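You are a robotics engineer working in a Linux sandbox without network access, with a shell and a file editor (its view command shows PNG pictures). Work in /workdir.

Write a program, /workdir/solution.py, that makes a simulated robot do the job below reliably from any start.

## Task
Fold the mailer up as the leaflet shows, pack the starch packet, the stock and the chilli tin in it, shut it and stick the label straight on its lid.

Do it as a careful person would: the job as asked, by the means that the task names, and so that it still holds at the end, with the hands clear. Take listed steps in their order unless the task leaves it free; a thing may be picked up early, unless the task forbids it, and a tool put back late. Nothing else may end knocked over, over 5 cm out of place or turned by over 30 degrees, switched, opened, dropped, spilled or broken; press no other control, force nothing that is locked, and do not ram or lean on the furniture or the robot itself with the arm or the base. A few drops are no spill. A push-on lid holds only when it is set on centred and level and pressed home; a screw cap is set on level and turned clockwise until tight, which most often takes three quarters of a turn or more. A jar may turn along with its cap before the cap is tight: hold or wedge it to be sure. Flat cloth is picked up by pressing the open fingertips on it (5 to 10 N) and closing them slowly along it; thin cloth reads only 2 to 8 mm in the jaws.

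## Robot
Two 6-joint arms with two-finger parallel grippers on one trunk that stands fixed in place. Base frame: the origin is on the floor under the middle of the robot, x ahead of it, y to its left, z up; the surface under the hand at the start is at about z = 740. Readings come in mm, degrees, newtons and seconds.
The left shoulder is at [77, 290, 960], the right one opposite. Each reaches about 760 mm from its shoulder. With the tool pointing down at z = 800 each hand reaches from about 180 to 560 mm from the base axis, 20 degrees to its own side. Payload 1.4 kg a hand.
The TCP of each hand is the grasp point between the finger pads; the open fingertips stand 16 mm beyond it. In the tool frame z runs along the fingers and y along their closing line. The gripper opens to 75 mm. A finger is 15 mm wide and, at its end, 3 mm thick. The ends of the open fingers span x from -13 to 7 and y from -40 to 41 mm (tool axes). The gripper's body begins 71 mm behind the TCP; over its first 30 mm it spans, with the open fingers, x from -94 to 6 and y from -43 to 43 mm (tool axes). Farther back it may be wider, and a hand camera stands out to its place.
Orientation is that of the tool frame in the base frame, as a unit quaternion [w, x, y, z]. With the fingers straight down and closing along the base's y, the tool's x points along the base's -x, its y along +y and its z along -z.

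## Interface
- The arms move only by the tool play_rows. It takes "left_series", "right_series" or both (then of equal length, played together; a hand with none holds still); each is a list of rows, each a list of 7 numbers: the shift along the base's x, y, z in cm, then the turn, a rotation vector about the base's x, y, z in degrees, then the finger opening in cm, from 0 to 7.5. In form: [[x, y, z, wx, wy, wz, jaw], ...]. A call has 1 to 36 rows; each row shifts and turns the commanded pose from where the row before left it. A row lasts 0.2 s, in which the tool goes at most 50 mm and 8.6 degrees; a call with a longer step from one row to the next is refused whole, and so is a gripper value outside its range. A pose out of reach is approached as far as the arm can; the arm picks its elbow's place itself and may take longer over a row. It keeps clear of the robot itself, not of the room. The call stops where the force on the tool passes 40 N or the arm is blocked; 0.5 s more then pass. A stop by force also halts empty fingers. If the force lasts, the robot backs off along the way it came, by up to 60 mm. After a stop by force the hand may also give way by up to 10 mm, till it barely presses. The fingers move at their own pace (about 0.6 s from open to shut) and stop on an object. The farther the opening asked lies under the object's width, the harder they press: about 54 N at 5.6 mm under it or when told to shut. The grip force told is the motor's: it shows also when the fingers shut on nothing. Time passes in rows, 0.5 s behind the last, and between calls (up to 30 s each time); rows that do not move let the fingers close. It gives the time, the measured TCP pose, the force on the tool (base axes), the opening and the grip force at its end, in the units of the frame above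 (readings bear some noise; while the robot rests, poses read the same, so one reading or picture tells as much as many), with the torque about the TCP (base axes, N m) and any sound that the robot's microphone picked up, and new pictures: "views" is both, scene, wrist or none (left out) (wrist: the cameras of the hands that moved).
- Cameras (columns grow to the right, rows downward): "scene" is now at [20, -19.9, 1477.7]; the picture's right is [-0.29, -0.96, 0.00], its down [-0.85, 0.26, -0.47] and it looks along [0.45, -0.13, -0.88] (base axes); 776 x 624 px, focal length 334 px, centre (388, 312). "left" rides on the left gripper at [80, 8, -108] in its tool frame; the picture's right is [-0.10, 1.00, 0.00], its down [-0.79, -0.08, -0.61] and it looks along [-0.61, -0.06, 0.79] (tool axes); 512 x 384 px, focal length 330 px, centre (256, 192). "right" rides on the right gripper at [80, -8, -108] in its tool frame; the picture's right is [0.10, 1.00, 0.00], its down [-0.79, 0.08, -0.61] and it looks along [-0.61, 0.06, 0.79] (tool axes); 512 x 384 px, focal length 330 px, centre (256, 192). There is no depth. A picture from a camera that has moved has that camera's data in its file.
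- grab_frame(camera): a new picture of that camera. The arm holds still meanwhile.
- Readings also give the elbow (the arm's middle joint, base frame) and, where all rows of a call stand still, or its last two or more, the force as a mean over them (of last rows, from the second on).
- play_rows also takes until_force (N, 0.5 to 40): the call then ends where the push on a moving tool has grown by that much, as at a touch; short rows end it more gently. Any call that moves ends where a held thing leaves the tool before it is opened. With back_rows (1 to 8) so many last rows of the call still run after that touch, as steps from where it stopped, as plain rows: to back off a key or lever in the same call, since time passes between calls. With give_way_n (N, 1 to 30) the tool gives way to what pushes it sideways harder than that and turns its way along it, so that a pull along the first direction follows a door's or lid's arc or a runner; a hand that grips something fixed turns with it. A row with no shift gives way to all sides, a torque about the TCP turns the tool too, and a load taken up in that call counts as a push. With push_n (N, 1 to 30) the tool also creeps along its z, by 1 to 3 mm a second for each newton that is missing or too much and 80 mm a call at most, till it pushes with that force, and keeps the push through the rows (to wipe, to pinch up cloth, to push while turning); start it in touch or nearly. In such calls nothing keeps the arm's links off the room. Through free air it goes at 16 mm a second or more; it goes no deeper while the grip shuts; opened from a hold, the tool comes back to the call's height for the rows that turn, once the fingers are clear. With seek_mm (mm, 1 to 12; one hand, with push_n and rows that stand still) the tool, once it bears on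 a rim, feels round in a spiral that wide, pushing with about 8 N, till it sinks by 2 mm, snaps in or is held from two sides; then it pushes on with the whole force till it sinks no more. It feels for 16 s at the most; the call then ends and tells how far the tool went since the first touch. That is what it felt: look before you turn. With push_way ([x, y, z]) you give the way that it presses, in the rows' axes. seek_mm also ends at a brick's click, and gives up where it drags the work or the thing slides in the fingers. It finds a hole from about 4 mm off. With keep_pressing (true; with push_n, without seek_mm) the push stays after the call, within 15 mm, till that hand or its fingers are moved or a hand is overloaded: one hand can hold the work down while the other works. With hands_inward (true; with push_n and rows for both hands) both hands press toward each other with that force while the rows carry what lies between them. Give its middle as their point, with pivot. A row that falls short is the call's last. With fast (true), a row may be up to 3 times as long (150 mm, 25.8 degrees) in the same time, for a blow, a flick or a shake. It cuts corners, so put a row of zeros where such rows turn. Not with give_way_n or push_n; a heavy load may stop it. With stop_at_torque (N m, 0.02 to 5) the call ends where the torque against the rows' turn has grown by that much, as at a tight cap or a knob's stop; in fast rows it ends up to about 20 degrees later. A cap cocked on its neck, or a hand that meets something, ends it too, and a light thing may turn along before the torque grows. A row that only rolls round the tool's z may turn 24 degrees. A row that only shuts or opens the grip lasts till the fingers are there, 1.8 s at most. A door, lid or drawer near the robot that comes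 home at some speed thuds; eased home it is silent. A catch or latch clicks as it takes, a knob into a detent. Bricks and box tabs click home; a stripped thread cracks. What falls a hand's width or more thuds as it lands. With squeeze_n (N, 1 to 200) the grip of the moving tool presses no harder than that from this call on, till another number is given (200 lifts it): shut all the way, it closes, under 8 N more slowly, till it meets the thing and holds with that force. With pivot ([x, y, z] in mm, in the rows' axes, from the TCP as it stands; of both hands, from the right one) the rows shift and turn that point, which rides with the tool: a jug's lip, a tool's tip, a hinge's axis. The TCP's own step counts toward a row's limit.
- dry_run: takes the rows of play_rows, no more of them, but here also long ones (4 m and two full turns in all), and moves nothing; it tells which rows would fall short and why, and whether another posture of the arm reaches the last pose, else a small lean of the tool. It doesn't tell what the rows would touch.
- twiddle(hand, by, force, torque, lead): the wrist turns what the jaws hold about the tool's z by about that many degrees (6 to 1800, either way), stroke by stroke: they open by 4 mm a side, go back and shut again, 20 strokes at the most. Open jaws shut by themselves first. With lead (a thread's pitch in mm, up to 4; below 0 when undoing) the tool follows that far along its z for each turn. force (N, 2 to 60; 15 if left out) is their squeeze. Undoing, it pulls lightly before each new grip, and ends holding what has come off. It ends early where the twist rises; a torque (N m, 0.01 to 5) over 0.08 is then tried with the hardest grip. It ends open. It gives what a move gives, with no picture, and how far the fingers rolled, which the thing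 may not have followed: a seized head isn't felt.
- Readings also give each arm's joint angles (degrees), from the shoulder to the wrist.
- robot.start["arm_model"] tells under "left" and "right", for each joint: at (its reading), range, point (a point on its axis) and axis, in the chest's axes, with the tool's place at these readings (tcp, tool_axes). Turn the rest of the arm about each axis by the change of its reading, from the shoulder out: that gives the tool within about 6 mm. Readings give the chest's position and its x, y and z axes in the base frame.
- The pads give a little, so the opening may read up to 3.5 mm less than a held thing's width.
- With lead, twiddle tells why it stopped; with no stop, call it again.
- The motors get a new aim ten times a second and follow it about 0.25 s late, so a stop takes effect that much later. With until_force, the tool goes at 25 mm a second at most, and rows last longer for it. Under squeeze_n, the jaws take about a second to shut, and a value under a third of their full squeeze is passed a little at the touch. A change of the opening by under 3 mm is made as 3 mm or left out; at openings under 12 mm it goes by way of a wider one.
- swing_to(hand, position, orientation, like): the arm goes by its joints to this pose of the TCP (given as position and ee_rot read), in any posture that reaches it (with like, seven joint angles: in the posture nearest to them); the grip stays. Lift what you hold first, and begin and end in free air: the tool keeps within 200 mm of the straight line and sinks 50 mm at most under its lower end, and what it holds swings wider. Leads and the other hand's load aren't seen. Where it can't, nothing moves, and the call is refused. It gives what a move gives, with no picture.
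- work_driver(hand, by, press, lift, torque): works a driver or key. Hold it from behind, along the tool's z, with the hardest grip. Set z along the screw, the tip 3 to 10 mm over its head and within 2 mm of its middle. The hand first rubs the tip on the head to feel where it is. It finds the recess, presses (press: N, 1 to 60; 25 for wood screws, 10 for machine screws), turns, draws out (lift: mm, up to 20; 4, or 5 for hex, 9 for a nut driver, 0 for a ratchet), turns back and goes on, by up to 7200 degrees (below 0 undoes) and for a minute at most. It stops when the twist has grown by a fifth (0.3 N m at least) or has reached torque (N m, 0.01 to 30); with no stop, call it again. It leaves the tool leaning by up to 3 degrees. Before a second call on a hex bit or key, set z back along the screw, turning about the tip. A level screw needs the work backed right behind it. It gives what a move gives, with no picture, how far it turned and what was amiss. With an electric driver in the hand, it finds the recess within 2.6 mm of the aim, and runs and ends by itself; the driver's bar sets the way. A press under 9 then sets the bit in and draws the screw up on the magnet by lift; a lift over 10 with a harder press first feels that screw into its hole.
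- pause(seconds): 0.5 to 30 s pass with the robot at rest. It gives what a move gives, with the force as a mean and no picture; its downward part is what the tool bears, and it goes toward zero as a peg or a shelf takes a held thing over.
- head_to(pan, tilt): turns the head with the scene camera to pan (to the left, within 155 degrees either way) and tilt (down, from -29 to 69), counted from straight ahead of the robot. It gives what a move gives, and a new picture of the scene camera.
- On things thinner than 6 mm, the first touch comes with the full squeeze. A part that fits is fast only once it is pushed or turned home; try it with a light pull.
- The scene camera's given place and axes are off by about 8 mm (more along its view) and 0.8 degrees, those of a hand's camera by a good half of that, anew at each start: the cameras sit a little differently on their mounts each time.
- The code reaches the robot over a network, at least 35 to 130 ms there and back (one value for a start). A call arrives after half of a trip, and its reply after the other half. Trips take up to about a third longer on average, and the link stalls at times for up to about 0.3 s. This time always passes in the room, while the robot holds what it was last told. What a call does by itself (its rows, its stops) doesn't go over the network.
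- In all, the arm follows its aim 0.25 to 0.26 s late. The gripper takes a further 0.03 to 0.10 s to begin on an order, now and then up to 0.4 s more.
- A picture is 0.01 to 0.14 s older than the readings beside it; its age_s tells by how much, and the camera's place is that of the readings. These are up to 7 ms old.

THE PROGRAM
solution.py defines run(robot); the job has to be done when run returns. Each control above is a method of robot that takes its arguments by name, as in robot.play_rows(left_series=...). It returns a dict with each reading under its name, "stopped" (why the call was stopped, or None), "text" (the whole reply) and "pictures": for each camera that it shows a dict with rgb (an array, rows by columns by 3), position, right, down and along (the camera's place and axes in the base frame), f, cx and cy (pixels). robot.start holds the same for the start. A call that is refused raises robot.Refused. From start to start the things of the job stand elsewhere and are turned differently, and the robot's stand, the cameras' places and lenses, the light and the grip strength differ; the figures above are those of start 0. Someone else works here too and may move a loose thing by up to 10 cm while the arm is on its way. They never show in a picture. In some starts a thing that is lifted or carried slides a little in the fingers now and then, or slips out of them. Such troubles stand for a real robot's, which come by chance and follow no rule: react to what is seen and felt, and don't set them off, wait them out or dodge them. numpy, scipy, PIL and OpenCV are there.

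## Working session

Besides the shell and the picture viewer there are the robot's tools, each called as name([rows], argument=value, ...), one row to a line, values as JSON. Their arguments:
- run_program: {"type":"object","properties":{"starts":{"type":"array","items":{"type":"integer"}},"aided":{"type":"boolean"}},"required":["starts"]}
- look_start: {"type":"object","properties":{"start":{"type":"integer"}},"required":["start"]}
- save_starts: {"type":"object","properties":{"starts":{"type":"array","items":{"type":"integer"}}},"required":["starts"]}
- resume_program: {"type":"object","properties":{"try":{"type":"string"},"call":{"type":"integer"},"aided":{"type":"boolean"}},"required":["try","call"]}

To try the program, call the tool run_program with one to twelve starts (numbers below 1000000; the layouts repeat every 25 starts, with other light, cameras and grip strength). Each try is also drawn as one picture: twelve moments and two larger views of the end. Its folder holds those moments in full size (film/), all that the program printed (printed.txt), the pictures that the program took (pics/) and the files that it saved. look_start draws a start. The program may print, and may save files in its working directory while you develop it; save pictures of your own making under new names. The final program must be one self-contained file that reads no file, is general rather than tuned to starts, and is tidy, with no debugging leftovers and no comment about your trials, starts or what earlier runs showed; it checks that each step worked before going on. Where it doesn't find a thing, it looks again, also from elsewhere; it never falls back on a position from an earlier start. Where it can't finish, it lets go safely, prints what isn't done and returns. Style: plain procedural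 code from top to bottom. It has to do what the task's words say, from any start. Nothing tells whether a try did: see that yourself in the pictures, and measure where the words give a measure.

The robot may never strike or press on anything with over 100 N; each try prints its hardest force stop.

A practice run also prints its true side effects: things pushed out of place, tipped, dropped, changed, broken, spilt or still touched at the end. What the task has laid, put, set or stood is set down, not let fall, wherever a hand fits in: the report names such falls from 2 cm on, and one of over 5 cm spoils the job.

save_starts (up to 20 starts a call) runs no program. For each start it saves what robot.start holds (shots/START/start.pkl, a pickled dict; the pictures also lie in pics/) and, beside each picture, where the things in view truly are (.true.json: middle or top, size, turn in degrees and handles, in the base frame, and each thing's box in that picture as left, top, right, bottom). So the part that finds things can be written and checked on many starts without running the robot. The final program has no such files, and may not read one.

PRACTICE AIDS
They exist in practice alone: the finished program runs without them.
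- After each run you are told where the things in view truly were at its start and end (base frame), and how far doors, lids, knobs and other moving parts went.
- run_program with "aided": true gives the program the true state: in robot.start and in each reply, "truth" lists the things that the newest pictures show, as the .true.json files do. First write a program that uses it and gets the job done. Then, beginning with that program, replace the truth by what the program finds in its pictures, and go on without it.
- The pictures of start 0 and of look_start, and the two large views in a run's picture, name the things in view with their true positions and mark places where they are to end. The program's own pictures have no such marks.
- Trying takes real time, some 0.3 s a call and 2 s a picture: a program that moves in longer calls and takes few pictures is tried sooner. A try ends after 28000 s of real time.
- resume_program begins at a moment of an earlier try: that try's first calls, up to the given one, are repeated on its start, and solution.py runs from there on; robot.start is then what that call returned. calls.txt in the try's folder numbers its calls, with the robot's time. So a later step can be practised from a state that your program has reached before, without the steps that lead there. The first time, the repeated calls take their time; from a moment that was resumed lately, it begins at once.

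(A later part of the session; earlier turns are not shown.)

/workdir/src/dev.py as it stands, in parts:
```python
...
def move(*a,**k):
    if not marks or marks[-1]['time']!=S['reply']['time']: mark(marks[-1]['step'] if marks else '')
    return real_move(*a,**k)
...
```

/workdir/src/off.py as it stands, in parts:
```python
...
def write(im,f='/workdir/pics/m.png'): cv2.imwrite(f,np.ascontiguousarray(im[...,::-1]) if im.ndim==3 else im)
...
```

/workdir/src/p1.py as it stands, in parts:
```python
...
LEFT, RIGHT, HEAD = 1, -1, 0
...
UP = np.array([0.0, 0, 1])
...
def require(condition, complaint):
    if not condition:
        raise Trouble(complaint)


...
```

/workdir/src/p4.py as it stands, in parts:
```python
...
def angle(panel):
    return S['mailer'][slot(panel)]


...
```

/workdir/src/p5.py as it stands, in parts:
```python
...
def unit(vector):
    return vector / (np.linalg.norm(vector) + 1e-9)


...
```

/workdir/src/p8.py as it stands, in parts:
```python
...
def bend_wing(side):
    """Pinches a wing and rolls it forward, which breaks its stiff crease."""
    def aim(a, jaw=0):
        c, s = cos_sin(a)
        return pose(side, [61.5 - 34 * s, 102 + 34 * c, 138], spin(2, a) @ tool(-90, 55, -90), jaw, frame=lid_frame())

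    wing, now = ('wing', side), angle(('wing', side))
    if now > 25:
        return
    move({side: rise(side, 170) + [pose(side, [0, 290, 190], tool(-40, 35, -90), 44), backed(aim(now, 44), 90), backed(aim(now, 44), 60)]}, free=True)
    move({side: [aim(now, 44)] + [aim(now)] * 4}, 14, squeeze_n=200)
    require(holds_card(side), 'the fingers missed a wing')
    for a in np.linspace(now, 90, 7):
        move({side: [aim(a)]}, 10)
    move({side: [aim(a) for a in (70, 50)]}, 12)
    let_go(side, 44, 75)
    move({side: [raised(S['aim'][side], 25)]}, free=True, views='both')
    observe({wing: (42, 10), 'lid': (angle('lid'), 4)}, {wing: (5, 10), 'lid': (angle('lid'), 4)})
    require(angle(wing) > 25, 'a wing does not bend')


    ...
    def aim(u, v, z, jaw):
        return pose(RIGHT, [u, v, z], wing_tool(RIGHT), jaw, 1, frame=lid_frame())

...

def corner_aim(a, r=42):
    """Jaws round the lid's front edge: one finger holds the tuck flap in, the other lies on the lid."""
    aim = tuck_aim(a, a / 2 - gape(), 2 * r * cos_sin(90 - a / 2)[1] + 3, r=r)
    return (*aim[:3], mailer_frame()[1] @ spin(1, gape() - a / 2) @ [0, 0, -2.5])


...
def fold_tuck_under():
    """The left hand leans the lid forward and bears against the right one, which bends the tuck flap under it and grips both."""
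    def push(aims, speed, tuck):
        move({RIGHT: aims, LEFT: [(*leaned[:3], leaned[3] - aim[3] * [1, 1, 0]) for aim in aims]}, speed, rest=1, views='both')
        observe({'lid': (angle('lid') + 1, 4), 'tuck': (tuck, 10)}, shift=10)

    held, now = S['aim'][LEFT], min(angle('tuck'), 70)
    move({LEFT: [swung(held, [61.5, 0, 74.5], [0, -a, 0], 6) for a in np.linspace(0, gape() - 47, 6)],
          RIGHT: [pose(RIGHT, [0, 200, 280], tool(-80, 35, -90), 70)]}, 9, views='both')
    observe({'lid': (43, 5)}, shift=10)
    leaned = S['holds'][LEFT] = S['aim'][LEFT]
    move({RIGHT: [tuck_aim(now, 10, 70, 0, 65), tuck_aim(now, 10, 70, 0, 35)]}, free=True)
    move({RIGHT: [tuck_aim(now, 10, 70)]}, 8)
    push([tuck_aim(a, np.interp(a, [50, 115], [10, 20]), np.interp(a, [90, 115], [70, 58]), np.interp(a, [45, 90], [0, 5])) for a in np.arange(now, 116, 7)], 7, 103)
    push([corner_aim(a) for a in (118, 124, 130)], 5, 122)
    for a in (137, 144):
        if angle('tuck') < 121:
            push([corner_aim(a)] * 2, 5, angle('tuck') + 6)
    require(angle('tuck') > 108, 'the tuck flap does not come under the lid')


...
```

```bash
cd /workdir && cat src/p7.py src/dev.py src/build.py src/o.sh src/m.py
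```

```text
# ---------------------------------------------------------------- goods

def block(length, width, height):
    return np.array([[u * length / 2, v * width / 2, z] for u in (-1, 1) for v in (-1, 1) for z in (0, height)])


def disc(diameter, height):
    return np.array([[c * diameter / 2, s * diameter / 2, z] for c, s in zip(*cos_sin(np.arange(0, 360, 15))) for z in (0, height)])


# colour: rows of weights for the logarithms of red, green and blue; shapes: its corners in each way of lying; yaw and lean:
# of the hand in the mailer; v: where it is set down and slid to, so that the row of goods leaves room for the lid's wings
GOODS = {'starch packet': dict(colour=[(-2, 0, 2), (0, -4, 4)], shapes=[block(100, 52, 20), block(100, 20, 52)], yaw=0, lean=26, v=(-46, -46)),
         'stock': dict(colour=[(-3.7, 3.7, 0), (0, 3.7, -3.7)], shapes=[block(85, 50, 20), block(85, 20, 50)], yaw=0, lean=26, v=(19, 3)),
         'chilli tin': dict(colour=[(1.25, -1.6, 0.35)], shapes=[disc(54, 20)], yaw=-90, lean=10, v=(65, 50))}


def coloured(view, colour, level=0.55):
    logs = cv2.log(cv2.GaussianBlur(view['rgb'], (3, 3), 0).astype(np.float32) + 8) - np.float32([0.5, 0, -0.5]) * np.float32(S['warm'][view['camera']] - 0.42)
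    mask = ((logs @ np.float32(colour).T).min(2) > level).astype(np.uint8)
    _, labels, stats, _ = cv2.connectedComponentsWithStats(mask)
    mask *= stats[labels, cv2.CC_STAT_AREA] > (40 if view['camera'] else 4)
    return cv2.morphologyEx(mask, cv2.MORPH_CLOSE, np.ones((41, 41) if view['camera'] else (7, 7), np.uint8))  # bridges print and glare


def patches(mask):
    outlines = cv2.findContours(cv2.morphologyEx(mask, cv2.MORPH_CLOSE, np.ones((3, 3), np.uint8)), cv2.RETR_EXTERNAL, cv2.CHAIN_APPROX_SIMPLE)[0]
    return [outline[:, 0] for outline in outlines if cv2.contourArea(outline) > 60]


def flattened(view, picture, frame, length, width):
    """What a picture shows on a rectangle of a plane, in 1 mm cells; rows run along the frame's x."""
    cells = np.moveaxis(np.mgrid[:length, :width, :1][..., 0], 0, -1) - [(length - 1) / 2, (width - 1) / 2, 0]
    return cv2.remap(picture, project(view, frame[0] + cells @ frame[1].T).astype(np.float32), None, cv2.INTER_LINEAR)


def footprint(view, pixels, z):
    """Middle, heading of the longer side, length and width of the rectangle round these pixels, taken to lie at height z."""
    rays = np.c_[(pixels - view['centre']) / view['f'], np.ones(len(pixels))] @ view['axes'].T
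    points = view['position'] + rays * (z - view['position'][2]) / np.minimum(rays[:, 2:], -0.01)
    middle, size, heading = cv2.minAreaRect(points[:, :2].astype(np.float32))
    return np.array([*middle, z]), (heading + 90 * (size[0] > size[1])) % 180 - 90, max(size), min(size)


def fit_outline(view, pixels, corners, frame, spread):
    """Moves a convex thing until its outline is that of the pixels. Returns the misfit in pixels, and its frame."""
    ways = np.array(cos_sin(np.arange(0, 360, 15)))
    reach = (pixels @ ways).max(0) + 0.5

    def moved(x):
        return frame[0] + frame[1] @ (x * spread)[:3], frame[1] @ turn((x * spread)[3:])

    def misses(x):
        origin, axes = moved(x)
        return np.append((project(view, origin + corners @ axes.T) @ ways).max(0) - reach, 2 * x)

    fit = least_squares(misses, np.zeros(6), loss='soft_l1', max_nfev=25)
    return np.abs(fit.fun[:-6]).mean(), moved(fit.x)


def find_goods(name):
    """Frame and corners of a thing that lies on the tray or the table, or None."""
    shapes, found = GOODS[name]['shapes'], []
    for view in fresh_views():
        for pixels in patches(coloured(view, GOODS[name]['colour'])):
            middle, heading, _, _ = footprint(view, pixels, TABLE + 18)
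            if 180 < middle[0] < 720 and -350 < middle[1] < 680:
                for corners in shapes:
                    misfit, frame = fit_outline(view, pixels, corners, (middle - 14 * UP, spin(2, heading)), [60, 60, 0.1, 0.05, 0.05, 30 if view['camera'] else 0.05])
                    found.append((misfit / 5.5 + 0.3 * (corners is not shapes[0]), frame, corners))
    misfit, *thing = min(found, key=lambda entry: entry[0], default=[np.inf])
    return thing if misfit < 1 else None


def is_packed(name):
    """Whether the newest pictures show the thing's colour inside the mailer."""
    origin, axes = mailer_frame()
    return any(flattened(view, coloured(view, GOODS[name]['colour'], 0.9), (origin + 23 * UP, axes), 116, 204).sum() > 350 for view in fresh_views())


def seek(side, find):
    """Looks for a thing with the hand out of the head's way, and then from other places."""
    for x, y, yaw in ((230, 500, 0), (330, 380, 60), (450, 480, -70), (300, 300, 0)):
        move({side: rise(side, 200) + [pose(side, [x, y, 240], tool(yaw), 72, frame=frame_at([0, 0, 0]))]}, free=True, views='both')
        thing = find()
        if thing:
            return thing
    raise Trouble('the thing is not to be seen')


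def close_in(side, find, lookout):
    """Finds a thing and looks again from its lookout, until it lies where it was last seen."""
    thing = seek(side, find)
    for _ in range(5):
        aim = lookout(thing)
        move({side: rise(side, 110) + [raised(aim, 40), aim]}, free=True, views='wrist')
        thing = find()
        if not thing:
            thing = seek(side, find)
        elif np.linalg.norm(lookout(thing)[0] - aim[0]) < 25 and np.linalg.norm(turn_of(lookout(thing)[1] @ aim[1].T)) < 20:
            return thing
    raise Trouble('the thing does not keep its place')


def goods_grip(thing, lean):
    """Of the grips across a thing, the nearest that keeps the arm off its limits and the camera off the robot's stand."""
    def ease(aim):
        room = min(min(leeway(LEFT, stage), (stage[0] + stage[1] @ [80, 0, -108])[0] - 205) for stage in (aim, backed(aim, 85)))
        return min(room, 15) - np.linalg.norm(turn_of(aim[1] @ S['aim'][LEFT][1].T)) / 14

    (origin, axes), corners = thing
    turns = (axes, spin(2, 180) @ axes) if len(corners) == 8 else [spin(2, heading) for heading in range(-90, 91, 30)]
    return max((([*origin[:2], TABLE + 8] - R @ tool(0, lean) @ TIP, R @ tool(0, lean), 72, NO_PUSH) for R in turns), key=ease)


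def in_hand(name, corners):
    """How far a held thing lies from its place between the fingertips, in the mailer's axes."""
    view, (p, R), axes = plain_view(LEFT), measured(LEFT), mailer_frame()[1]
    expected = p + R @ TIP - 4 * UP, axes @ spin(2, GOODS[name]['yaw'])
    fits = [fit_outline(view, pixels, corners, expected, [15, 2, 4, 3, 15, 3]) for pixels in patches(coloured(view, GOODS[name]['colour']))]
    misfit, (centre, _) = min(fits, key=lambda fit: fit[0], default=(np.inf, expected))
    return np.clip(axes.T @ (centre - expected[0]) * (misfit < 8), [-10, -12, -10], [14, 12, 2])


def pack(name):
    """The left hand sets a thing down in the mailer and slides it up to the one before."""
    yaw, lean, (first, last) = (GOODS[name][key] for key in ('yaw', 'lean', 'v'))

    def aim(u, v, z, jaw=0, push=NO_PUSH):
        return pose(LEFT, [u, v, z] - offset, tool(yaw, lean, yaw), jaw, 0, push)

    def check_grip():
        require(abs(opening(LEFT) - width) < 7, f'the {name} is not in the fingers')

    if is_packed(name):
        return
    offset = np.zeros(3)
    move({LEFT: rise(LEFT) + [pose(LEFT, [-35, 290, 150], tool(0, 15), 72)]})
    thing = close_in(LEFT, lambda: find_goods(name), lambda thing: backed(goods_grip(thing, lean), 85))
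    grip, width = goods_grip(thing, lean), np.ptp(thing[1][:, 1])
    move({LEFT: [backed(grip, 40), backed(grip, 20)]}, 15)
    move({LEFT: [grip]}, 7, rest=1)
    keep_up(LEFT, 10)
    move({LEFT: [backed(grip, 0, 0)] * 6}, squeeze_n=25)
    check_grip()
    move({LEFT: [raised(S['aim'][LEFT], 30)]}, 10)
    check_grip()
    move({LEFT: [raised(S['aim'][LEFT], 20), aim(-35, 290, 75), aim(-35, 240, 103), aim(-30, first, 103)]}, 25, free=True, views='both')
    check_grip()
    observe()
    offset = in_hand(name, thing[1])
    move({LEFT: [aim(0, first, 103), aim(0, first, 32)]}, 14)
    move({LEFT: [aim(0, first, 7)]}, 5, rest=1)
    require(tip_error(LEFT)[2] < 30, f'the {name} does not go down into the mailer')
    if first != last:
        move({LEFT: [aim(0, last, 8, 0, [0, -1, 0])]}, 4, rest=2)
    move({LEFT: [aim(0, last, 7, 0, -2 * UP)] * 2 + [aim(0, last + 2, 7, width + 7)] * 4 + [aim(0, last + 2, 50, width + 7)]}, 10)
    move({LEFT: [aim(0, last + 2, 100, width + 7), aim(-40, last / 2, 135, 60), aim(-40, 215, 160, 60)]}, 25)
    look()
    require(is_packed(name), f'the {name} is not in the mailer')


# ======== dev harness
import os, sys, pickle, copy, glob, builtins, traceback, time
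cv2.setNumThreads(1)
np.set_printoptions(precision=1, suppress=True, linewidth=220)
H=dict(n=0,log=[],truth={},seen=[],gauge=None,last={})
TN={'front':'front wall','back':'back wall','lid':'lid','tuck':'tuck flap','outer':'outer wall','top':'wall top','inner':'inner wall','wing':'lid wing'}
def tname(k): return 'mailer '+(TN[k] if isinstance(k,str) else NAME[k[1]]+' '+TN.get(k[0],k[0])) if k!='base' else None
def short(k): return {'front':'FW','back':'BW','lid':'LID','tuck':'TK'}[k] if isinstance(k,str) else NAME[k[1]][0].upper()+{'front ear':'FE','back ear':'BE','outer':'O','top':'T','inner':'I','wing':'W'}[k[0]]
def dbg(*a):
    with open('dbg.txt','a') as f: builtins.print(*a,file=f)
def snap(): return {k:(v if k=='room' else copy.deepcopy(v)) for k,v in S.items() if k not in('robot','reply')}
def to_gauge(p,yaw):
    t,e=H['gauge']; d=spin(2,e[2]-t[2])@[p[0]-t[0],p[1]-t[1],0]; return np.array([e[0]+d[0],e[1]+d[1],yaw+e[2]-t[2]])
def true_place():
    m=H['truth']['mailer']; return to_gauge(m['centre'],m['yaw']+90)
def true_angles(): return {k:H['truth'][tname(k)]['now'] for k in M['keys'][1:] if tname(k) in H['truth']}
def status():
    s=''
    if not S['mailer'][0]: return s
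    o,A=frame_at(true_place()) if H['gauge'] is not None else mailer_frame()
    for side in HANDS:
        p,R=measured(side); n=NAME[side]; t=A.T@(p+R@TIP-o); e=A.T@tip_error(side)
        q=f"{n[0].upper()}{t.round().astype(int)}e{e.round().astype(int)}F{np.round(S['reply'][n+'_wrist_force']).astype(int)}w{opening(side):.{int(opening(side)<9)}f} "
        if side not in H['last'] or np.abs(np.r_[t,opening(side)]-H['last'][side]).max()>2.5 or n+'_series' in H['args']: s+=q; H['last'][side]=np.r_[t,opening(side)]
    if H['gauge'] is not None:
        m=H['truth']['mailer']; s+=f"M{(true_place()-place_of(S['mailer'])).round().astype(int)}"+(f"t{m['tilt']} " if m['tilt'] else ' ')
        for k,v in true_angles().items():
            if abs(v-H['last'].get(k,0))>(0.4 if k[0] in('top','inner','outer') and v>50 else 2.5): s+=f"{short(k)}={v:.0f} "; H['last'][k]=v
        for n in ('starch packet','stock','chilli tin','label'):
            if n in H['seen']:
                t=H['truth'][n]; g=to_gauge(t['centre'],t['yaw']+90); c=np.r_[A.T@(np.r_[g[:2],t['centre'][2]]-o),g[2]-true_place()[2],t['tilt']]
                w=np.r_[t['centre'],t['yaw'],t['tilt']]
                if np.abs(w-H['last'].setdefault(n,w)).max()>2: s+=f"{n[:3]}{c.round().astype(int)} "; H['last'][n]=w
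    return ' '.join(s.replace('[ ','[').split()).replace('[ ','[')
class Wrap:
    def __init__(s,r): s.r=r; s.start=r.start; s.Refused=r.Refused
    def __getattr__(s,n):
        f=getattr(s.r,n)
        def g(**k):
            fr=[x for x in traceback.extract_stack()[:-1] if x.name not in('move','<lambda>','run','g','attempt')]; where='/'.join(x.name for x in fr[-2:] if x.filename==fr[-1].filename)+f':{fr[-1].lineno}'
            if n=='play_rows' and k.get('views')=='none' and any(w in where for w in CFG.get('pics',())): k['views']=CFG.get('pic_kind','wrist')
            r=f(**k); H['n']+=1; H['args']=k
            for t in r.get('truth',[]): H['truth'][t['name']]=t
            H['seen']=[t['name'] for t in r.get('truth',[])]
            H['log'].append({'n':H['n'],'r':dict(r),'call':n,'where':where,'aim':copy.deepcopy(S['aim'])}); S['reply']=r
            dbg(f"#{H['n']} {where} {status()}")
            if r.get('stopped'): dbg("   STOPPED",r['stopped'])
            for key in r:
                if key not in('stopped','text','time','truth','pictures') and not key.startswith(('left_','right_','chest','head','stop')) and 'joints allow' not in key: dbg("   >>",key,r[key])
            return r
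        return g
marks=[]
def mark(name): marks.append(dict(step=name,time=S['reply']['time'],S=snap(),H=copy.deepcopy({k:H[k] for k in('n','truth','gauge')})))
real_move=move
def move(*a,**k):
    if not marks or marks[-1]['time']!=S['reply']['time']: mark(marks[-1]['step'] if marks else '')
    return real_move(*a,**k)
real_observe=observe
def observe(*a,**k):
    before=snap(); t0=time.process_time(); q=real_observe(*a,**k); e=H['log'][-1]; e['observe']=dict(S=before,a=a,k=k,x=S['mailer'].copy())
    qq=supported_share([edge_view(v) for v in fresh_views()],np.r_[S['mailer'],np.zeros(6*len(fresh_views()))])
    if H['gauge'] is None: dbg(f'   see q={qq:.2f}',place_of(S['mailer'])); return q
    d=place_of(S['mailer'])-true_place(); T=true_angles(); bad={k:angle(k)-v for k,v in T.items() if abs(angle(k)-v)>5 and tname(k) in H['seen']}
    e['observe'].update(place=true_place(),angles={k:v for k,v in T.items() if tname(k) in H['seen']},tilt=H['truth']['mailer']['tilt'])
    wrong=(np.abs(d)>[6,6,2.5]).any() or any(abs(v)>12 for v in bad.values())
    dbg(f"   {'VISION BAD' if wrong else 'see'} q={qq:.2f} at {place_of(S['mailer']).round()} err{d} "+' '.join(f'{short(k)}{v:+.0f}' for k,v in bad.items())+f' {time.process_time()-t0:.1f}s')
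    if wrong and CFG.get('override',True):
        S['mailer'][[0,1,5]]=true_place()
        for k in bad: S['mailer'][slot(k)]=T[k]
    return q
def run(robot):
    w=Wrap(robot); begin(w); first=0
    for t in robot.start.get('truth',[]): H['truth'][t['name']]=t
    if robot.start['time']>0:
        start=os.getcwd().split('_start')[-1]; found=None
        for f in sorted(glob.glob(f'/workdir/runs/*_start{start}/marks.pkl'),reverse=True):
            found=found or next((m for m in pickle.load(open(f,'rb'))[::-1] if abs(m['time']-robot.start['time'])<.06),None)
        S.update(found['S']); H.update(found['H']); first=([n for n,*_ in STEPS]+['end']).index(CFG.get('first',found['step'])); w.start=robot.start
        for k,v in found['S'].items(): S[k]=v
    result='DONE'; name=''
    try:
        if 'pre' in CFG: name='pre'; dbg('=== pre'); exec(CFG['pre'],globals())
        for name,step in STEPS[first:]:
            mark(name)
            if name==CFG.get('until'): break
            dbg(f"=== {name}: call {H['n']} t={S['reply']['time']}"); attempt(name,step) if 'attempt' in globals() else step()
            if name=='find the blank' and 'mailer' in H['truth']:
                m=H['truth']['mailer']; H['gauge']=np.array([*m['centre'][:2],m['yaw']+90]),place_of(S['mailer']); dbg('   gauge',H['gauge'][1]-H['gauge'][0],S['errors'][1],S['errors'][2])
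        mark(name if name==CFG.get('until') else 'end')
    except Exception as e:
        result=f'FAILED {name}: {e!r}'; dbg(traceback.format_exc() if not isinstance(e,Trouble) else '')
        try: w.play_rows(left_series=[[0]*6+[S['aim'][1][2]/10]],right_series=[[0]*6+[S['aim'][-1][2]/10]],views='both')
        except Exception: pass
    finally:
        dbg('RESULT',result); print(result)
        pickle.dump({'log':H['log'],'gauge':H['gauge'],'S':snap()},open('log.pkl','wb')); pickle.dump(marks,open('marks.pkl','wb'))
import sys,glob
s=''.join(open(f).read() for f in sorted(glob.glob('/workdir/src/p[0-9]*.py')))
args=['pre='+repr(open('/tmp/pre.py').read()) if a=='pre' else a for a in sys.argv[1:]]
if args!=['final']: s+=open('/workdir/src/dev.py').read()+'CFG=dict('+','.join(args)+')\n'
open('/workdir/solution.py','w').write(s); compile(s,'solution.py','exec'); print(len(s.splitlines()),'lines')
#!/bin/bash
# o.sh RUN [start] [from-step pattern] : summary or detail
cd /workdir/runs; r=${1:-$(ls | tail -1 | cut -c1-3)}
if [ -z "$2" ]; then for d in ${r}_*; do echo "## $d $(grep RESULT $d/dbg.txt | cut -c1-170)"; grep -E "${G:-STOPPED|BAD|>>|Error}" $d/dbg.txt | grep -v 'heard' | cut -c1-${W:-150} | head -${N:-6}; done
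else sed -n "/=== .*${3}/,\$p" ${r}_start$2/dbg.txt | cut -c1-${W:-200} | head -${N:-70}; fi
"""m.py RUN_START calls cams [cols] [scale]: montage of logged pictures"""
import sys; sys.path.insert(0,'/workdir/src')
from off import *
ims=[]; a=sys.argv; sc=float(a[5]) if len(a)>5 else .6
for run in a[1].split(','):
  L=load(run)['log'] if isinstance(load(run),dict) else load(run)
  sel=[l for l in L if l['r'].get('pictures')]
  if a[2][0]=='-': sel=sel[int(a[2]):]
  elif ':' in a[2]: lo,hi=map(int,a[2].split(':')); sel=[l for l in sel if lo<=l['n']<=hi]
  else: sel=[l for l in sel if str(l['n']) in a[2].split(',')]
  for l in sel:
    for k,p in l['r']['pictures'].items():
        if k[0] not in a[3]: continue
        im=p['rgb']
        if k=='scene':
            v=dict(position=np.array(p['position']),axes=np.array([p['right'],p['down'],p['along']]).T,f=p['f'],centre=np.array([p['cx'],p['cy']])); c=project(v,np.array([420.,0,790])).astype(int); w=int(p['f']*.55); h=w*3//4
            im=im[max(0,c[1]-h):c[1]+h,max(0,c[0]-w):c[0]+w]
        else: im=im[::-1,::-1]
        im=cv2.resize(im,(int(512*sc),int(384*sc)),interpolation=cv2.INTER_AREA if k!='scene' else cv2.INTER_CUBIC); im=(255*(im/255.)**.8).astype(np.uint8)
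        cv2.putText(im,f"{run.split('start')[-1]} #{l['n']}{k[0]}",(2,12),0,.45,(255,255,0),1); ims.append(im)
write(grid(ims,int(a[4]) if len(a)>4 else 5))
```

```bash
cd /workdir && python3 - <<'E'
import re
p=open('src/p8.py').read()
p=p.replace("""    for a in np.linspace(now, 90, 7):
        move({side: [aim(a)]}, 10)
    move({side: [aim(a) for a in (70, 50)]}, 12)
""","""    move({side: [aim(a) for a in np.linspace(now, 90, 7)]}, 10, rest=2)
    move({side: [aim(a) for a in (70, 50)]}, 12)
""")
p=p.replace("def corner_aim(a, r=42):","def corner_aim(a, r=45):")
p=p.replace("""7)], 7, 103)
    push([corner_aim(a) for a in (118, 124, 130)], 5, 122)
    for a in (137, 144):
        if angle('tuck') < 121:
            push([corner_aim(a)] * 2, 5, angle('tuck') + 6)
    require(angle('tuck') > 108,""","""7)], 7, 105)
    for a in (114, 120, 126, 132):
        push([corner_aim(a)] * 2, 5, 109)
        if angle('tuck') > 108:
            break
    require(angle('tuck') > 104,""")
open('src/p8.py','w').write(p)
p=open('src/p7.py').read()
p=p.replace("""    if first != last:
        move({LEFT: [aim(0, last, 8, 0, [0, -1, 0])]}, 4, rest=2)
    move({LEFT: [aim(0, last, 7, 0, -2 * UP)] * 2 + [aim(0, last + 2, 7, width + 7)] * 4 + [aim(0, last + 2, 50, width + 7)]}, 10)
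    move({LEFT: [aim(0, last + 2, 100, width + 7), aim(-40, last / 2, 135, 60), aim(-40, 215, 160, 60)]}, 25)
""","""    move({LEFT: [aim(8, last, 8, 0, unit([8, last - first, 0]))]}, 4, rest=2)
    move({LEFT: [aim(8, last, 7, 0, -2 * UP)] * 2 + [aim(8, last + 2, 7, width + 7)] * 4 + [aim(5, last + 2, 50, width + 7)]}, 10)
    move({LEFT: [aim(0, last + 2, 100, width + 7), aim(-40, last / 2, 135, 60), aim(-40, 215, 160, 60)]}, 25)
""")
open('src/p7.py','w').write(p)
p=open('src/p5.py').read()
p=p.replace("return vector / (np.linalg.norm(vector) + 1e-9)","return np.divide(vector, np.linalg.norm(vector) + 1e-9)")
open('src/p5.py','w').write(p)
E
python3 src/build.py "first='pack the starch packet'" "pics=('shut_lid','take_label','stick_label')"
```

```text
1621 lines
```

resume_program(try="066_start7", call=175, aided=true)

```text
start 7: the program ran to its end; ended at 816 s after 124 calls; force stops 0; side effects: none; picture: runs/079_start7/film.png
truly, at the start (base frame, mm): mailer middle [407.0, 20.0, 741.0], turned -102.0 degrees; starch packet middle [406.0, 382.0, 754.0], turned -80.0 degrees; mailer inside top [410.0, 19.0, 743.0], turned -102.0 degrees; stock middle [495.0, 393.0, 754.0], turned -80.0 degrees; chilli tin middle [316.0, 370.0, 754.0], turned -83.0 degrees; label middle [415.0, -372.0, 815.0], turned -76.0 degrees; mailer left front ear middle [341.0, 175.0, 741.0], turned to -0.0 degrees (shut 90.0, open 0.0); label feeder middle [450.0, -363.0, 777.0], turned -76.0 degrees; mailer left wall top middle [447.0, 205.0, 741.0], turned to 0.0 degrees (shut 90.0, open 0.0); mailer left inner wall middle [455.0, 244.0, 741.0], turned to 0.0 degrees (shut 90.0, open 0.0); mailer left outer wall middle [439.0, 166.0, 741.0],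 turned to 0.0 degrees (shut 90.0, open 0.0); white goods tray middle [403.0, 381.0, 747.0], turned -83.0 degrees; mailer right inner wall middle [358.0, -204.0, 741.0], turned to 0.0 degrees (shut 90.0, open 0.0); mailer front wall middle [311.0, 41.0, 741.0], turned to 0.0 degrees (shut 90.0, open 0.0); mailer right wall top middle [366.0, -166.0, 741.0], turned to 0.0 degrees (shut 90.0, open 0.0); mailer left back ear middle [530.0, 134.0, 741.0], turned to 0.0 degrees (shut 90.0, open 0.0)
truly, at the end (base frame, mm): label middle [413.0, -5.0, 814.0], turned -68.0 degrees; mailer right wall top middle [446.0, -97.0, 815.0], turned to 88.5 degrees (shut 90.0, open 0.0); mailer left wall top middle [370.0, 109.0, 815.0], turned to 86.2 degrees (shut 90.0, open 0.0); mailer right front ear middle [414.0, -109.0, 777.0], turned to 89.6 degrees (shut 90.0, open 0.0); mailer left front ear middle [338.0, 97.0, 777.0], turned to 89.6 degrees (shut 90.0, open 0.0); mailer right outer wall middle [448.0, -101.0, 778.0], turned to 89.6 degrees (shut 90.0, open 0.0); mailer left outer wall middle [368.0, 112.0, 778.0], turned to 89.6 degrees (shut 90.0, open 0.0); mailer right inner wall middle [445.0, -94.0, 779.0], turned to 90.9 degrees (shut 90.0, open 0.0); mailer right lid wing middle [444.0, -85.0, 785.0], turned to 98.4 degrees (shut 90.0, open 0.0); mailer left inner wall middle [371.0, 106.0, 779.0], turned to 93.2 degrees (shut 90.0, open 0.0); mailer left lid wing middle [376.0, 96.0, 786.0], turned to 103.1 degrees (shut 90.0, open 0.0); label feeder middle [450.0, -363.0, 777.0], turned -76.0 degrees; mailer lid middle [409.0, 6.0, 812.0], turned to 91.4 degrees (shut 90.0, open 0.0); mailer front wall middle [350.0, -16.0, 778.0], turned to 89.4 degrees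 (shut 90.0, open 0.0); mailer tuck flap middle [353.0, -15.0, 777.0], turned to 88.2 degrees (shut 90.0, open 0.0); mailer back wall middle [465.0, 27.0, 778.0], turned to 90.8 degrees (shut 90.0, open 0.0)
truly, parts that move: mailer left front ear turns from 90 (shut) to 0 (open) degrees: -0 at the start, -0 to 89.6 on the way, 89.6 at the end; mailer left wall top turns from 90 (shut) to 0 (open) degrees: 0 at the start, 0 to 87.2 on the way, 86.2 at the end; mailer left inner wall turns from 90 (shut) to 0 (open) degrees: 0 at the start, 0 to 93.2 on the way, 93.2 at the end; mailer left outer wall turns from 90 (shut) to 0 (open) degrees: 0 at the start, 0 to 89.6 on the way, 89.6 at the end; mailer right inner wall turns from 90 (shut) to 0 (open) degrees: 0 at the start, 0 to 90.9 on the way, 90.9 at the end; mailer front wall turns from 90 (shut) to 0 (open) degrees: 0 at the start, 0 to 89.5 on the way, 89.4 at the end; mailer right wall top turns from 90 (shut) to 0 (open) degrees: 0 at the start, 0 to 90 on the way, 88.5 at the end; mailer left back ear turns from 90 (shut) to 0 (open) degrees: 0 at the start, 0 to 89.6 on the way, 89.5 at the end
DONE
```

View /workdir/runs/079_start7/film.png

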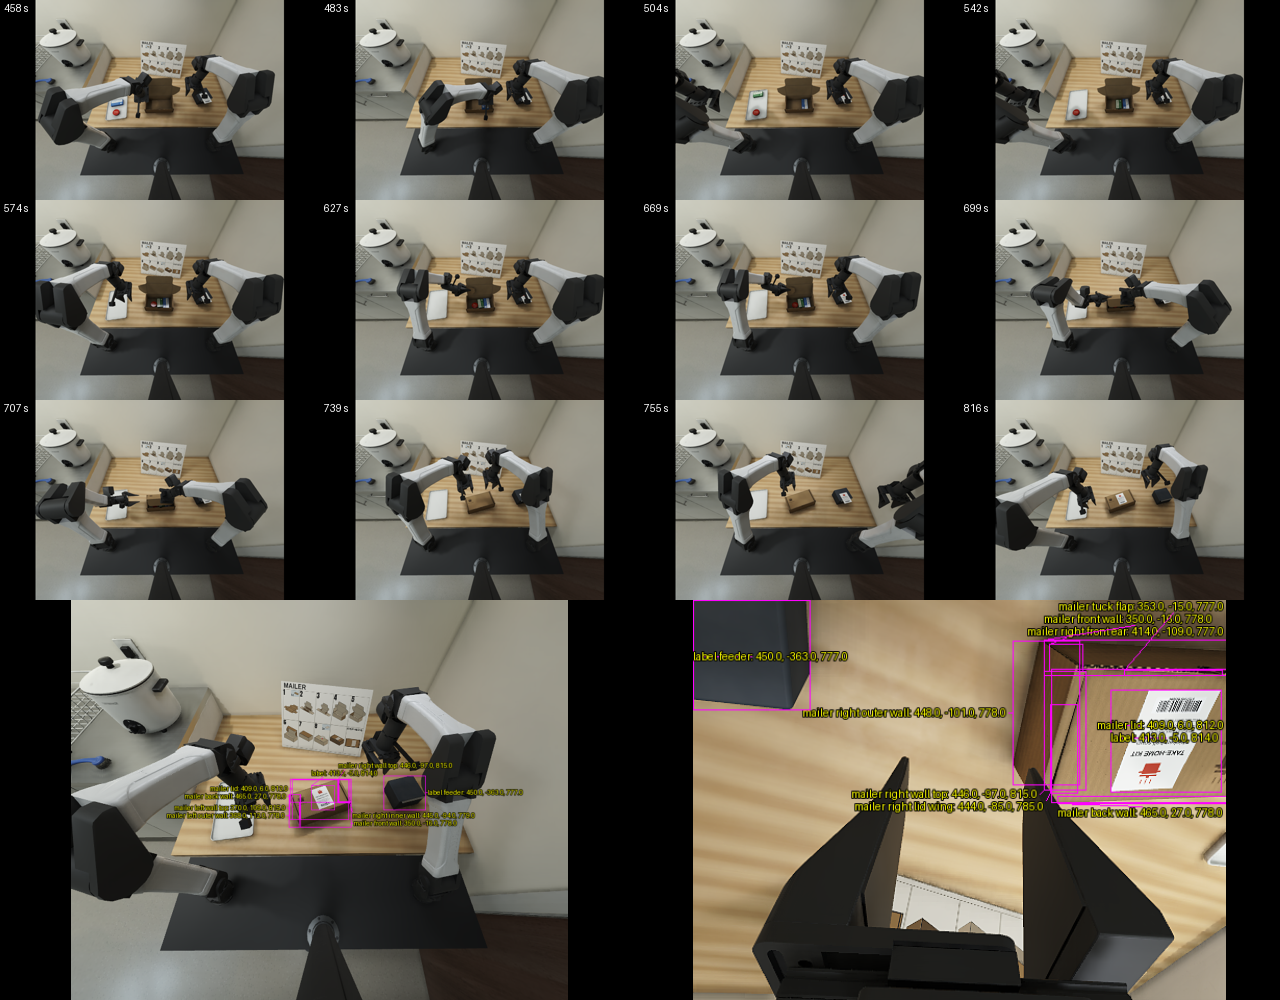

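```bash
cd /workdir && N=170 W=400 src/o.sh 079 7 "shut the lid" | sed -E 's/ (sta|sto|chi)\[[^]]*\]//g' | cut -c1-170; grep -E "^#.*pack:" runs/079_start7/dbg.txt | grep -oE "(sta|sto|chi)\[[^]]*\]" | tail -22 | tr '\n' ' '
```

```text
=== shut the lid: call 255 t=687.5
#256 shut_lid/fold_tuck_under:1344 L[8 68 123]e[-7 1 7]F[-1 3 8]w6.3 R[1 -199 279]e[1 0 -1]F[-2 0 -2]w70 M[-1 0 0] LID=42
   see q=0.60 at [384.  -7.   3.] err[ 0.7  2.3 -0.1] LT+8 1.0s
#257 shut_lid/fold_tuck_under:1348 R[-29 -38 199]e[2 0 -2]F[0 0 3]w70 M[-1 -2 0]
#258 shut_lid/fold_tuck_under:1349 R[-31 -39 171]e[-1 -1 3]F[0 0 2]w70 M[-1 -2 0] TK=46
#259 fold_tuck_under/push:1340 L[3 67 120]e[-11 1 4]F[2 1 6]w6.3 R[-19 -41 131]e[-5 -3 -2]F[-4 -1 4]w61 M[0 -2 0] LID=46 TK=102
   see q=0.51 at [386.  -8.   3.] err[1.8 1.5 0.3] LT+7 1.0s
#260 fold_tuck_under/push:1340 L[4 68 119]e[-9 1 3]F[-3 2 5]w6.3 R[-20 -39 122]e[-3 -1 4]F[-4 -1 6]w51 M[-1 -1 0] TK=111
   see q=0.59 at [387.  -8.   4.] err[1.3 1.6 0.6] LT+7 1.0s
#261 shut_lid:1363 L[-20 154 159]e[-1 2 3]F[-1 -1 -2]w44 M[0 -1 -1] LW=103
   see q=0.60 at [389.  -9.   3.] err[ 2.6 -0.7 -0.3] LO+6 LT+6 0.7s
#262 shut_lid:1366 R[-36 -39 90]e[-4 0 0]F[-2 0 6]w50 M[-2 1 0] LID=70
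#263 shut_lid:1367 R[-50 -41 104]e[4 0 0]F[-2 -1 2]w72 M[-5 0 -1] TK=104
   see q=0.59 at [387.  -7.   2.] err[ 2.2  2.9 -0.2] TK-9 LO+6 LT+6 1.1s
#264 shut_lid:1370 R[-60 -39 81]e[2 -2 0]F[-2 -1 0]w72 M[-2 -3 0] LID=91 TK=88
#265 shut_lid:1371 R[-60 -39 140]e[2 -2 1]F[0 0 -2]w72 M[-2 -3 0]
#266 shut_lid/look:630 L[-46 219 186]e[2 1 6]F[1 0 -1]w50 R[-48 -213 180]e[0 -1 0]F[-3 0 0]w50 M[-2 -3 0]
   see q=0.65 at [386. -10.   2.] err[1.1 0.1 0.1] LT+7 1.7s
=== turn the mailer: call 266 t=725.3
#267 turn_mailer/drag:788 L[13 64 101]e[-1 -2 -1]F[0 0 1]w50 R[-13 -66 104]e[0 0 2]F[-2 0 2]w50 M[-1 0 0]
#268 turn_mailer/drag:789 L[13 68 79]e[-2 2 -4]F[1 0 4]w50 R[-17 -69 77]e[-3 -3 -5]F[0 -1 4]w50 M[-1 0 0]
#269 turn_mailer/drag:792 L[4 77 78]e[-7 8 -4]F[4 -2 4]w50 R[11 -68 79]e[5 -3 -4]F[-3 -1 2]w50 M[-1 0 0]
#270 turn_mailer/drag:792 L[-3 78 78]e[-9 7 -4]F[3 -1 4]w50 R[37 -64 78]e[12 -1 -4]F[-3 0 0]w50 M[-1 0 0] LT=86
#271 turn_mailer/drag:796 L[-2 78 78]e[-8 7 -4]F[2 1 4]w50 R[34 -64 78]e[9 -1 -5]F[-1 -1 2]w50 M[-1 0 0]
#272 turn_mailer/drag:796 L[-2 78 78]e[-8 7 -4]F[1 0 3]w50 R[33 -63 78]e[8 0 -5]F[0 0 3]w50 M[-1 0 0]
#273 turn_mailer/drag:799 L[13 72 187]e[3 4 -1]F[0 -1 -2]w50 R[12 -78 187]e[0 -2 -1]F[0 1 -2]w50 M[-12 4 -7]
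   see q=0.48 at [389.  -1.  16.] err[ 1.6 -0.6  0.7] LT+6 1.0s
#274 turn_mailer/drag:788 L[21 63 104]e[-1 0 2]F[0 -1 1]w50 R[-22 -63 104]e[-2 2 2]F[0 0 2]w50 M[-2 1 -1]
#275 turn_mailer/drag:789 L[21 65 79]e[-1 2 -4]F[-2 2 4]w50 R[-22 -66 77]e[-2 -1 -6]F[-2 -1 4]w50 M[-2 1 -1]
#276 turn_mailer/drag:792 L[23 59 81]e[5 -8 -2]F[1 1 2]w50 R[-18 -70 78]e[9 -9 -5]F[-4 -1 2]w50 M[10 -4 3]
#277 turn_mailer/drag:792 L[25 58 81]e[6 -8 -2]F[2 0 1]w50 R[-15 -71 78]e[5 -8 -5]F[-4 0 3]w50 M[11 -5 4]
#278 turn_mailer/drag:796 L[24 58 80]e[5 -8 -2]F[3 1 3]w50 R[-15 -71 78]e[5 -7 -5]F[-1 0 2]w50 M[11 -5 4]
#279 turn_mailer/drag:796 L[24 59 80]e[5 -7 -3]F[4 -1 4]w50 R[-15 -69 78]e[5 -5 -5]F[1 -1 3]w50 M[11 -5 4]
#280 turn_mailer/drag:799 L[25 58 187]e[1 -1 -3]F[-2 2 -2]w50 R[-12 -71 186]e[3 -2 -2]F[-4 -1 -3]w50 M[1 -1 -2] LI=93
   see q=0.64 at [402.  -6.  20.] err[ 1.8 -0.5  0.1] LT+5 0.8s
=== take the label: call 280 t=750.5
#281 close_in/seek:1140 R[-329 -404 242]e[0 2 2]F[0 0 0]w72 M[-2 0 0]
#282 take_label/close_in:1152 R[-187 -351 129]e[-1 -2 -1]F[0 -1 2]w72 M[-2 0 0]
#283 take_label:1423 R[-204 -341 105]e[-1 3 -2]F[1 0 3]w34 M[-2 0 0]
#284 take_label:1424 R[-168 -348 83]e[1 -1 1]F[-2 1 1]w34 M[-2 0 0]
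#285 take_label:1426 R[-165 -350 87]e[4 -3 5]F[-1 0 0]w0.3 M[-2 0 0] lab[-126 -356 84 -7 1]
#286 take_label:1427 R[-175 -348 191]e[1 -2 3]F[0 1 -2]w0.3 M[-2 0 0] lab[-146 -352 169 -8 42]
=== stick the label on: call 286 t=769.3
#287 stick_label:1453 L[36 73 204]e[0 -1 4]F[-1 1 -1]w74 R[-18 -19 160]e[-1 -2 0]F[-1 -2 0]w0.3 M[-2 0 0] lab[13 -18 134 -1 40]
   see q=0.56 at [402.  -4.  19.] err[ 1.3  1.7 -0.6] RO+6 RT-6 0.9s
#288 stick_label:1461 R[-20 -15 144]e[0 -1 0]F[0 1 2]w0.3 M[-1 -2 1] lab[11 -12 117 1 40]
#289 stick_label:1462 R[-38 -13 89]e[2 1 6]F[0 0 3]w0.3 M[-1 -1 1] lab[3 -12 81 1 3]
#290 stick_label:1464 L[29 -15 97]e[-1 0 1]F[-2 2 1]w23 M[-1 -1 0]
#291 stick_label:1465 L[27 -14 76]e[-2 0 0]F[1 0 11]w23 M[-1 -1 0]
#292 stick_label:1467 R[-76 -15 90]e[0 0 0]F[1 -1 0]w15 M[-1 -1 0] lab[1 -12 74 2 2]
#293 stick_label:1469 L[28 -14 76]e[-2 0 0]F[1 0 11]w23 R[-46 -214 182]e[1 1 2]F[-2 -1 -1]w51 M[-1 -1 0]
#294 stick_label:1470 L[22 -13 100]e[1 1 -1]F[-4 4 -2]w46 M[-1 -1 0]
#295 stick_label:1472 L[9 -14 89]e[-1 0 -3]F[1 0 -1]w46 M[-1 -1 0]
#296 stick_label:1472 L[-15 -14 88]e[-2 1 -4]F[0 1 -3]w46 M[-1 -1 0]
#297 stick_label:1472 L[-38 -14 86]e[-2 1 -6]F[1 0 -2]w46 M[-1 -1 0]
#298 stick_label:1472 L[40 -14 86]e[-2 1 -6]F[0 0 -1]w46 M[-1 -1 0]
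#299 stick_label/look:630 L[-50 213 182]e[1 -2 2]F[3 -1 2]w49 R[-45 -214 182]e[2 1 2]F[-2 0 0]w51 M[-1 -1 0]
   see q=0.69 at [401.  -5.  19.] err[0.7 0.3 0.5] RT-7 0.9s
RESULT DONE
sta[36 368 42 10 0] sta[-27 -46 105 -90 1] sta[-3 -49 39 -90 1] sta[-2 -48 14 -90 1] sta[9 -50 17 -90 1] sta[7 -48 13 -90 0] sto[122 378 43 9 0] sto[-31 18 108 91 1] sto[-2 20 39 91 1] sto[-2 21 14 91 1] sta[10 -55 13 -90 0] sto[12 1 19 91 1] sta[10 -57 13 -88 0] sto[9 5 13 91 0] chi[-57 358 46 6 0] chi[-33 66 110 -24 1] chi[-1 63 41 -24 1] chi[1 62 15 -24 1] sta[10 -59 13 272 0] sto[11 -5 13 95 0] chi[-3 46 17 -20 1] chi[-6 47 13 -20 0] 
```

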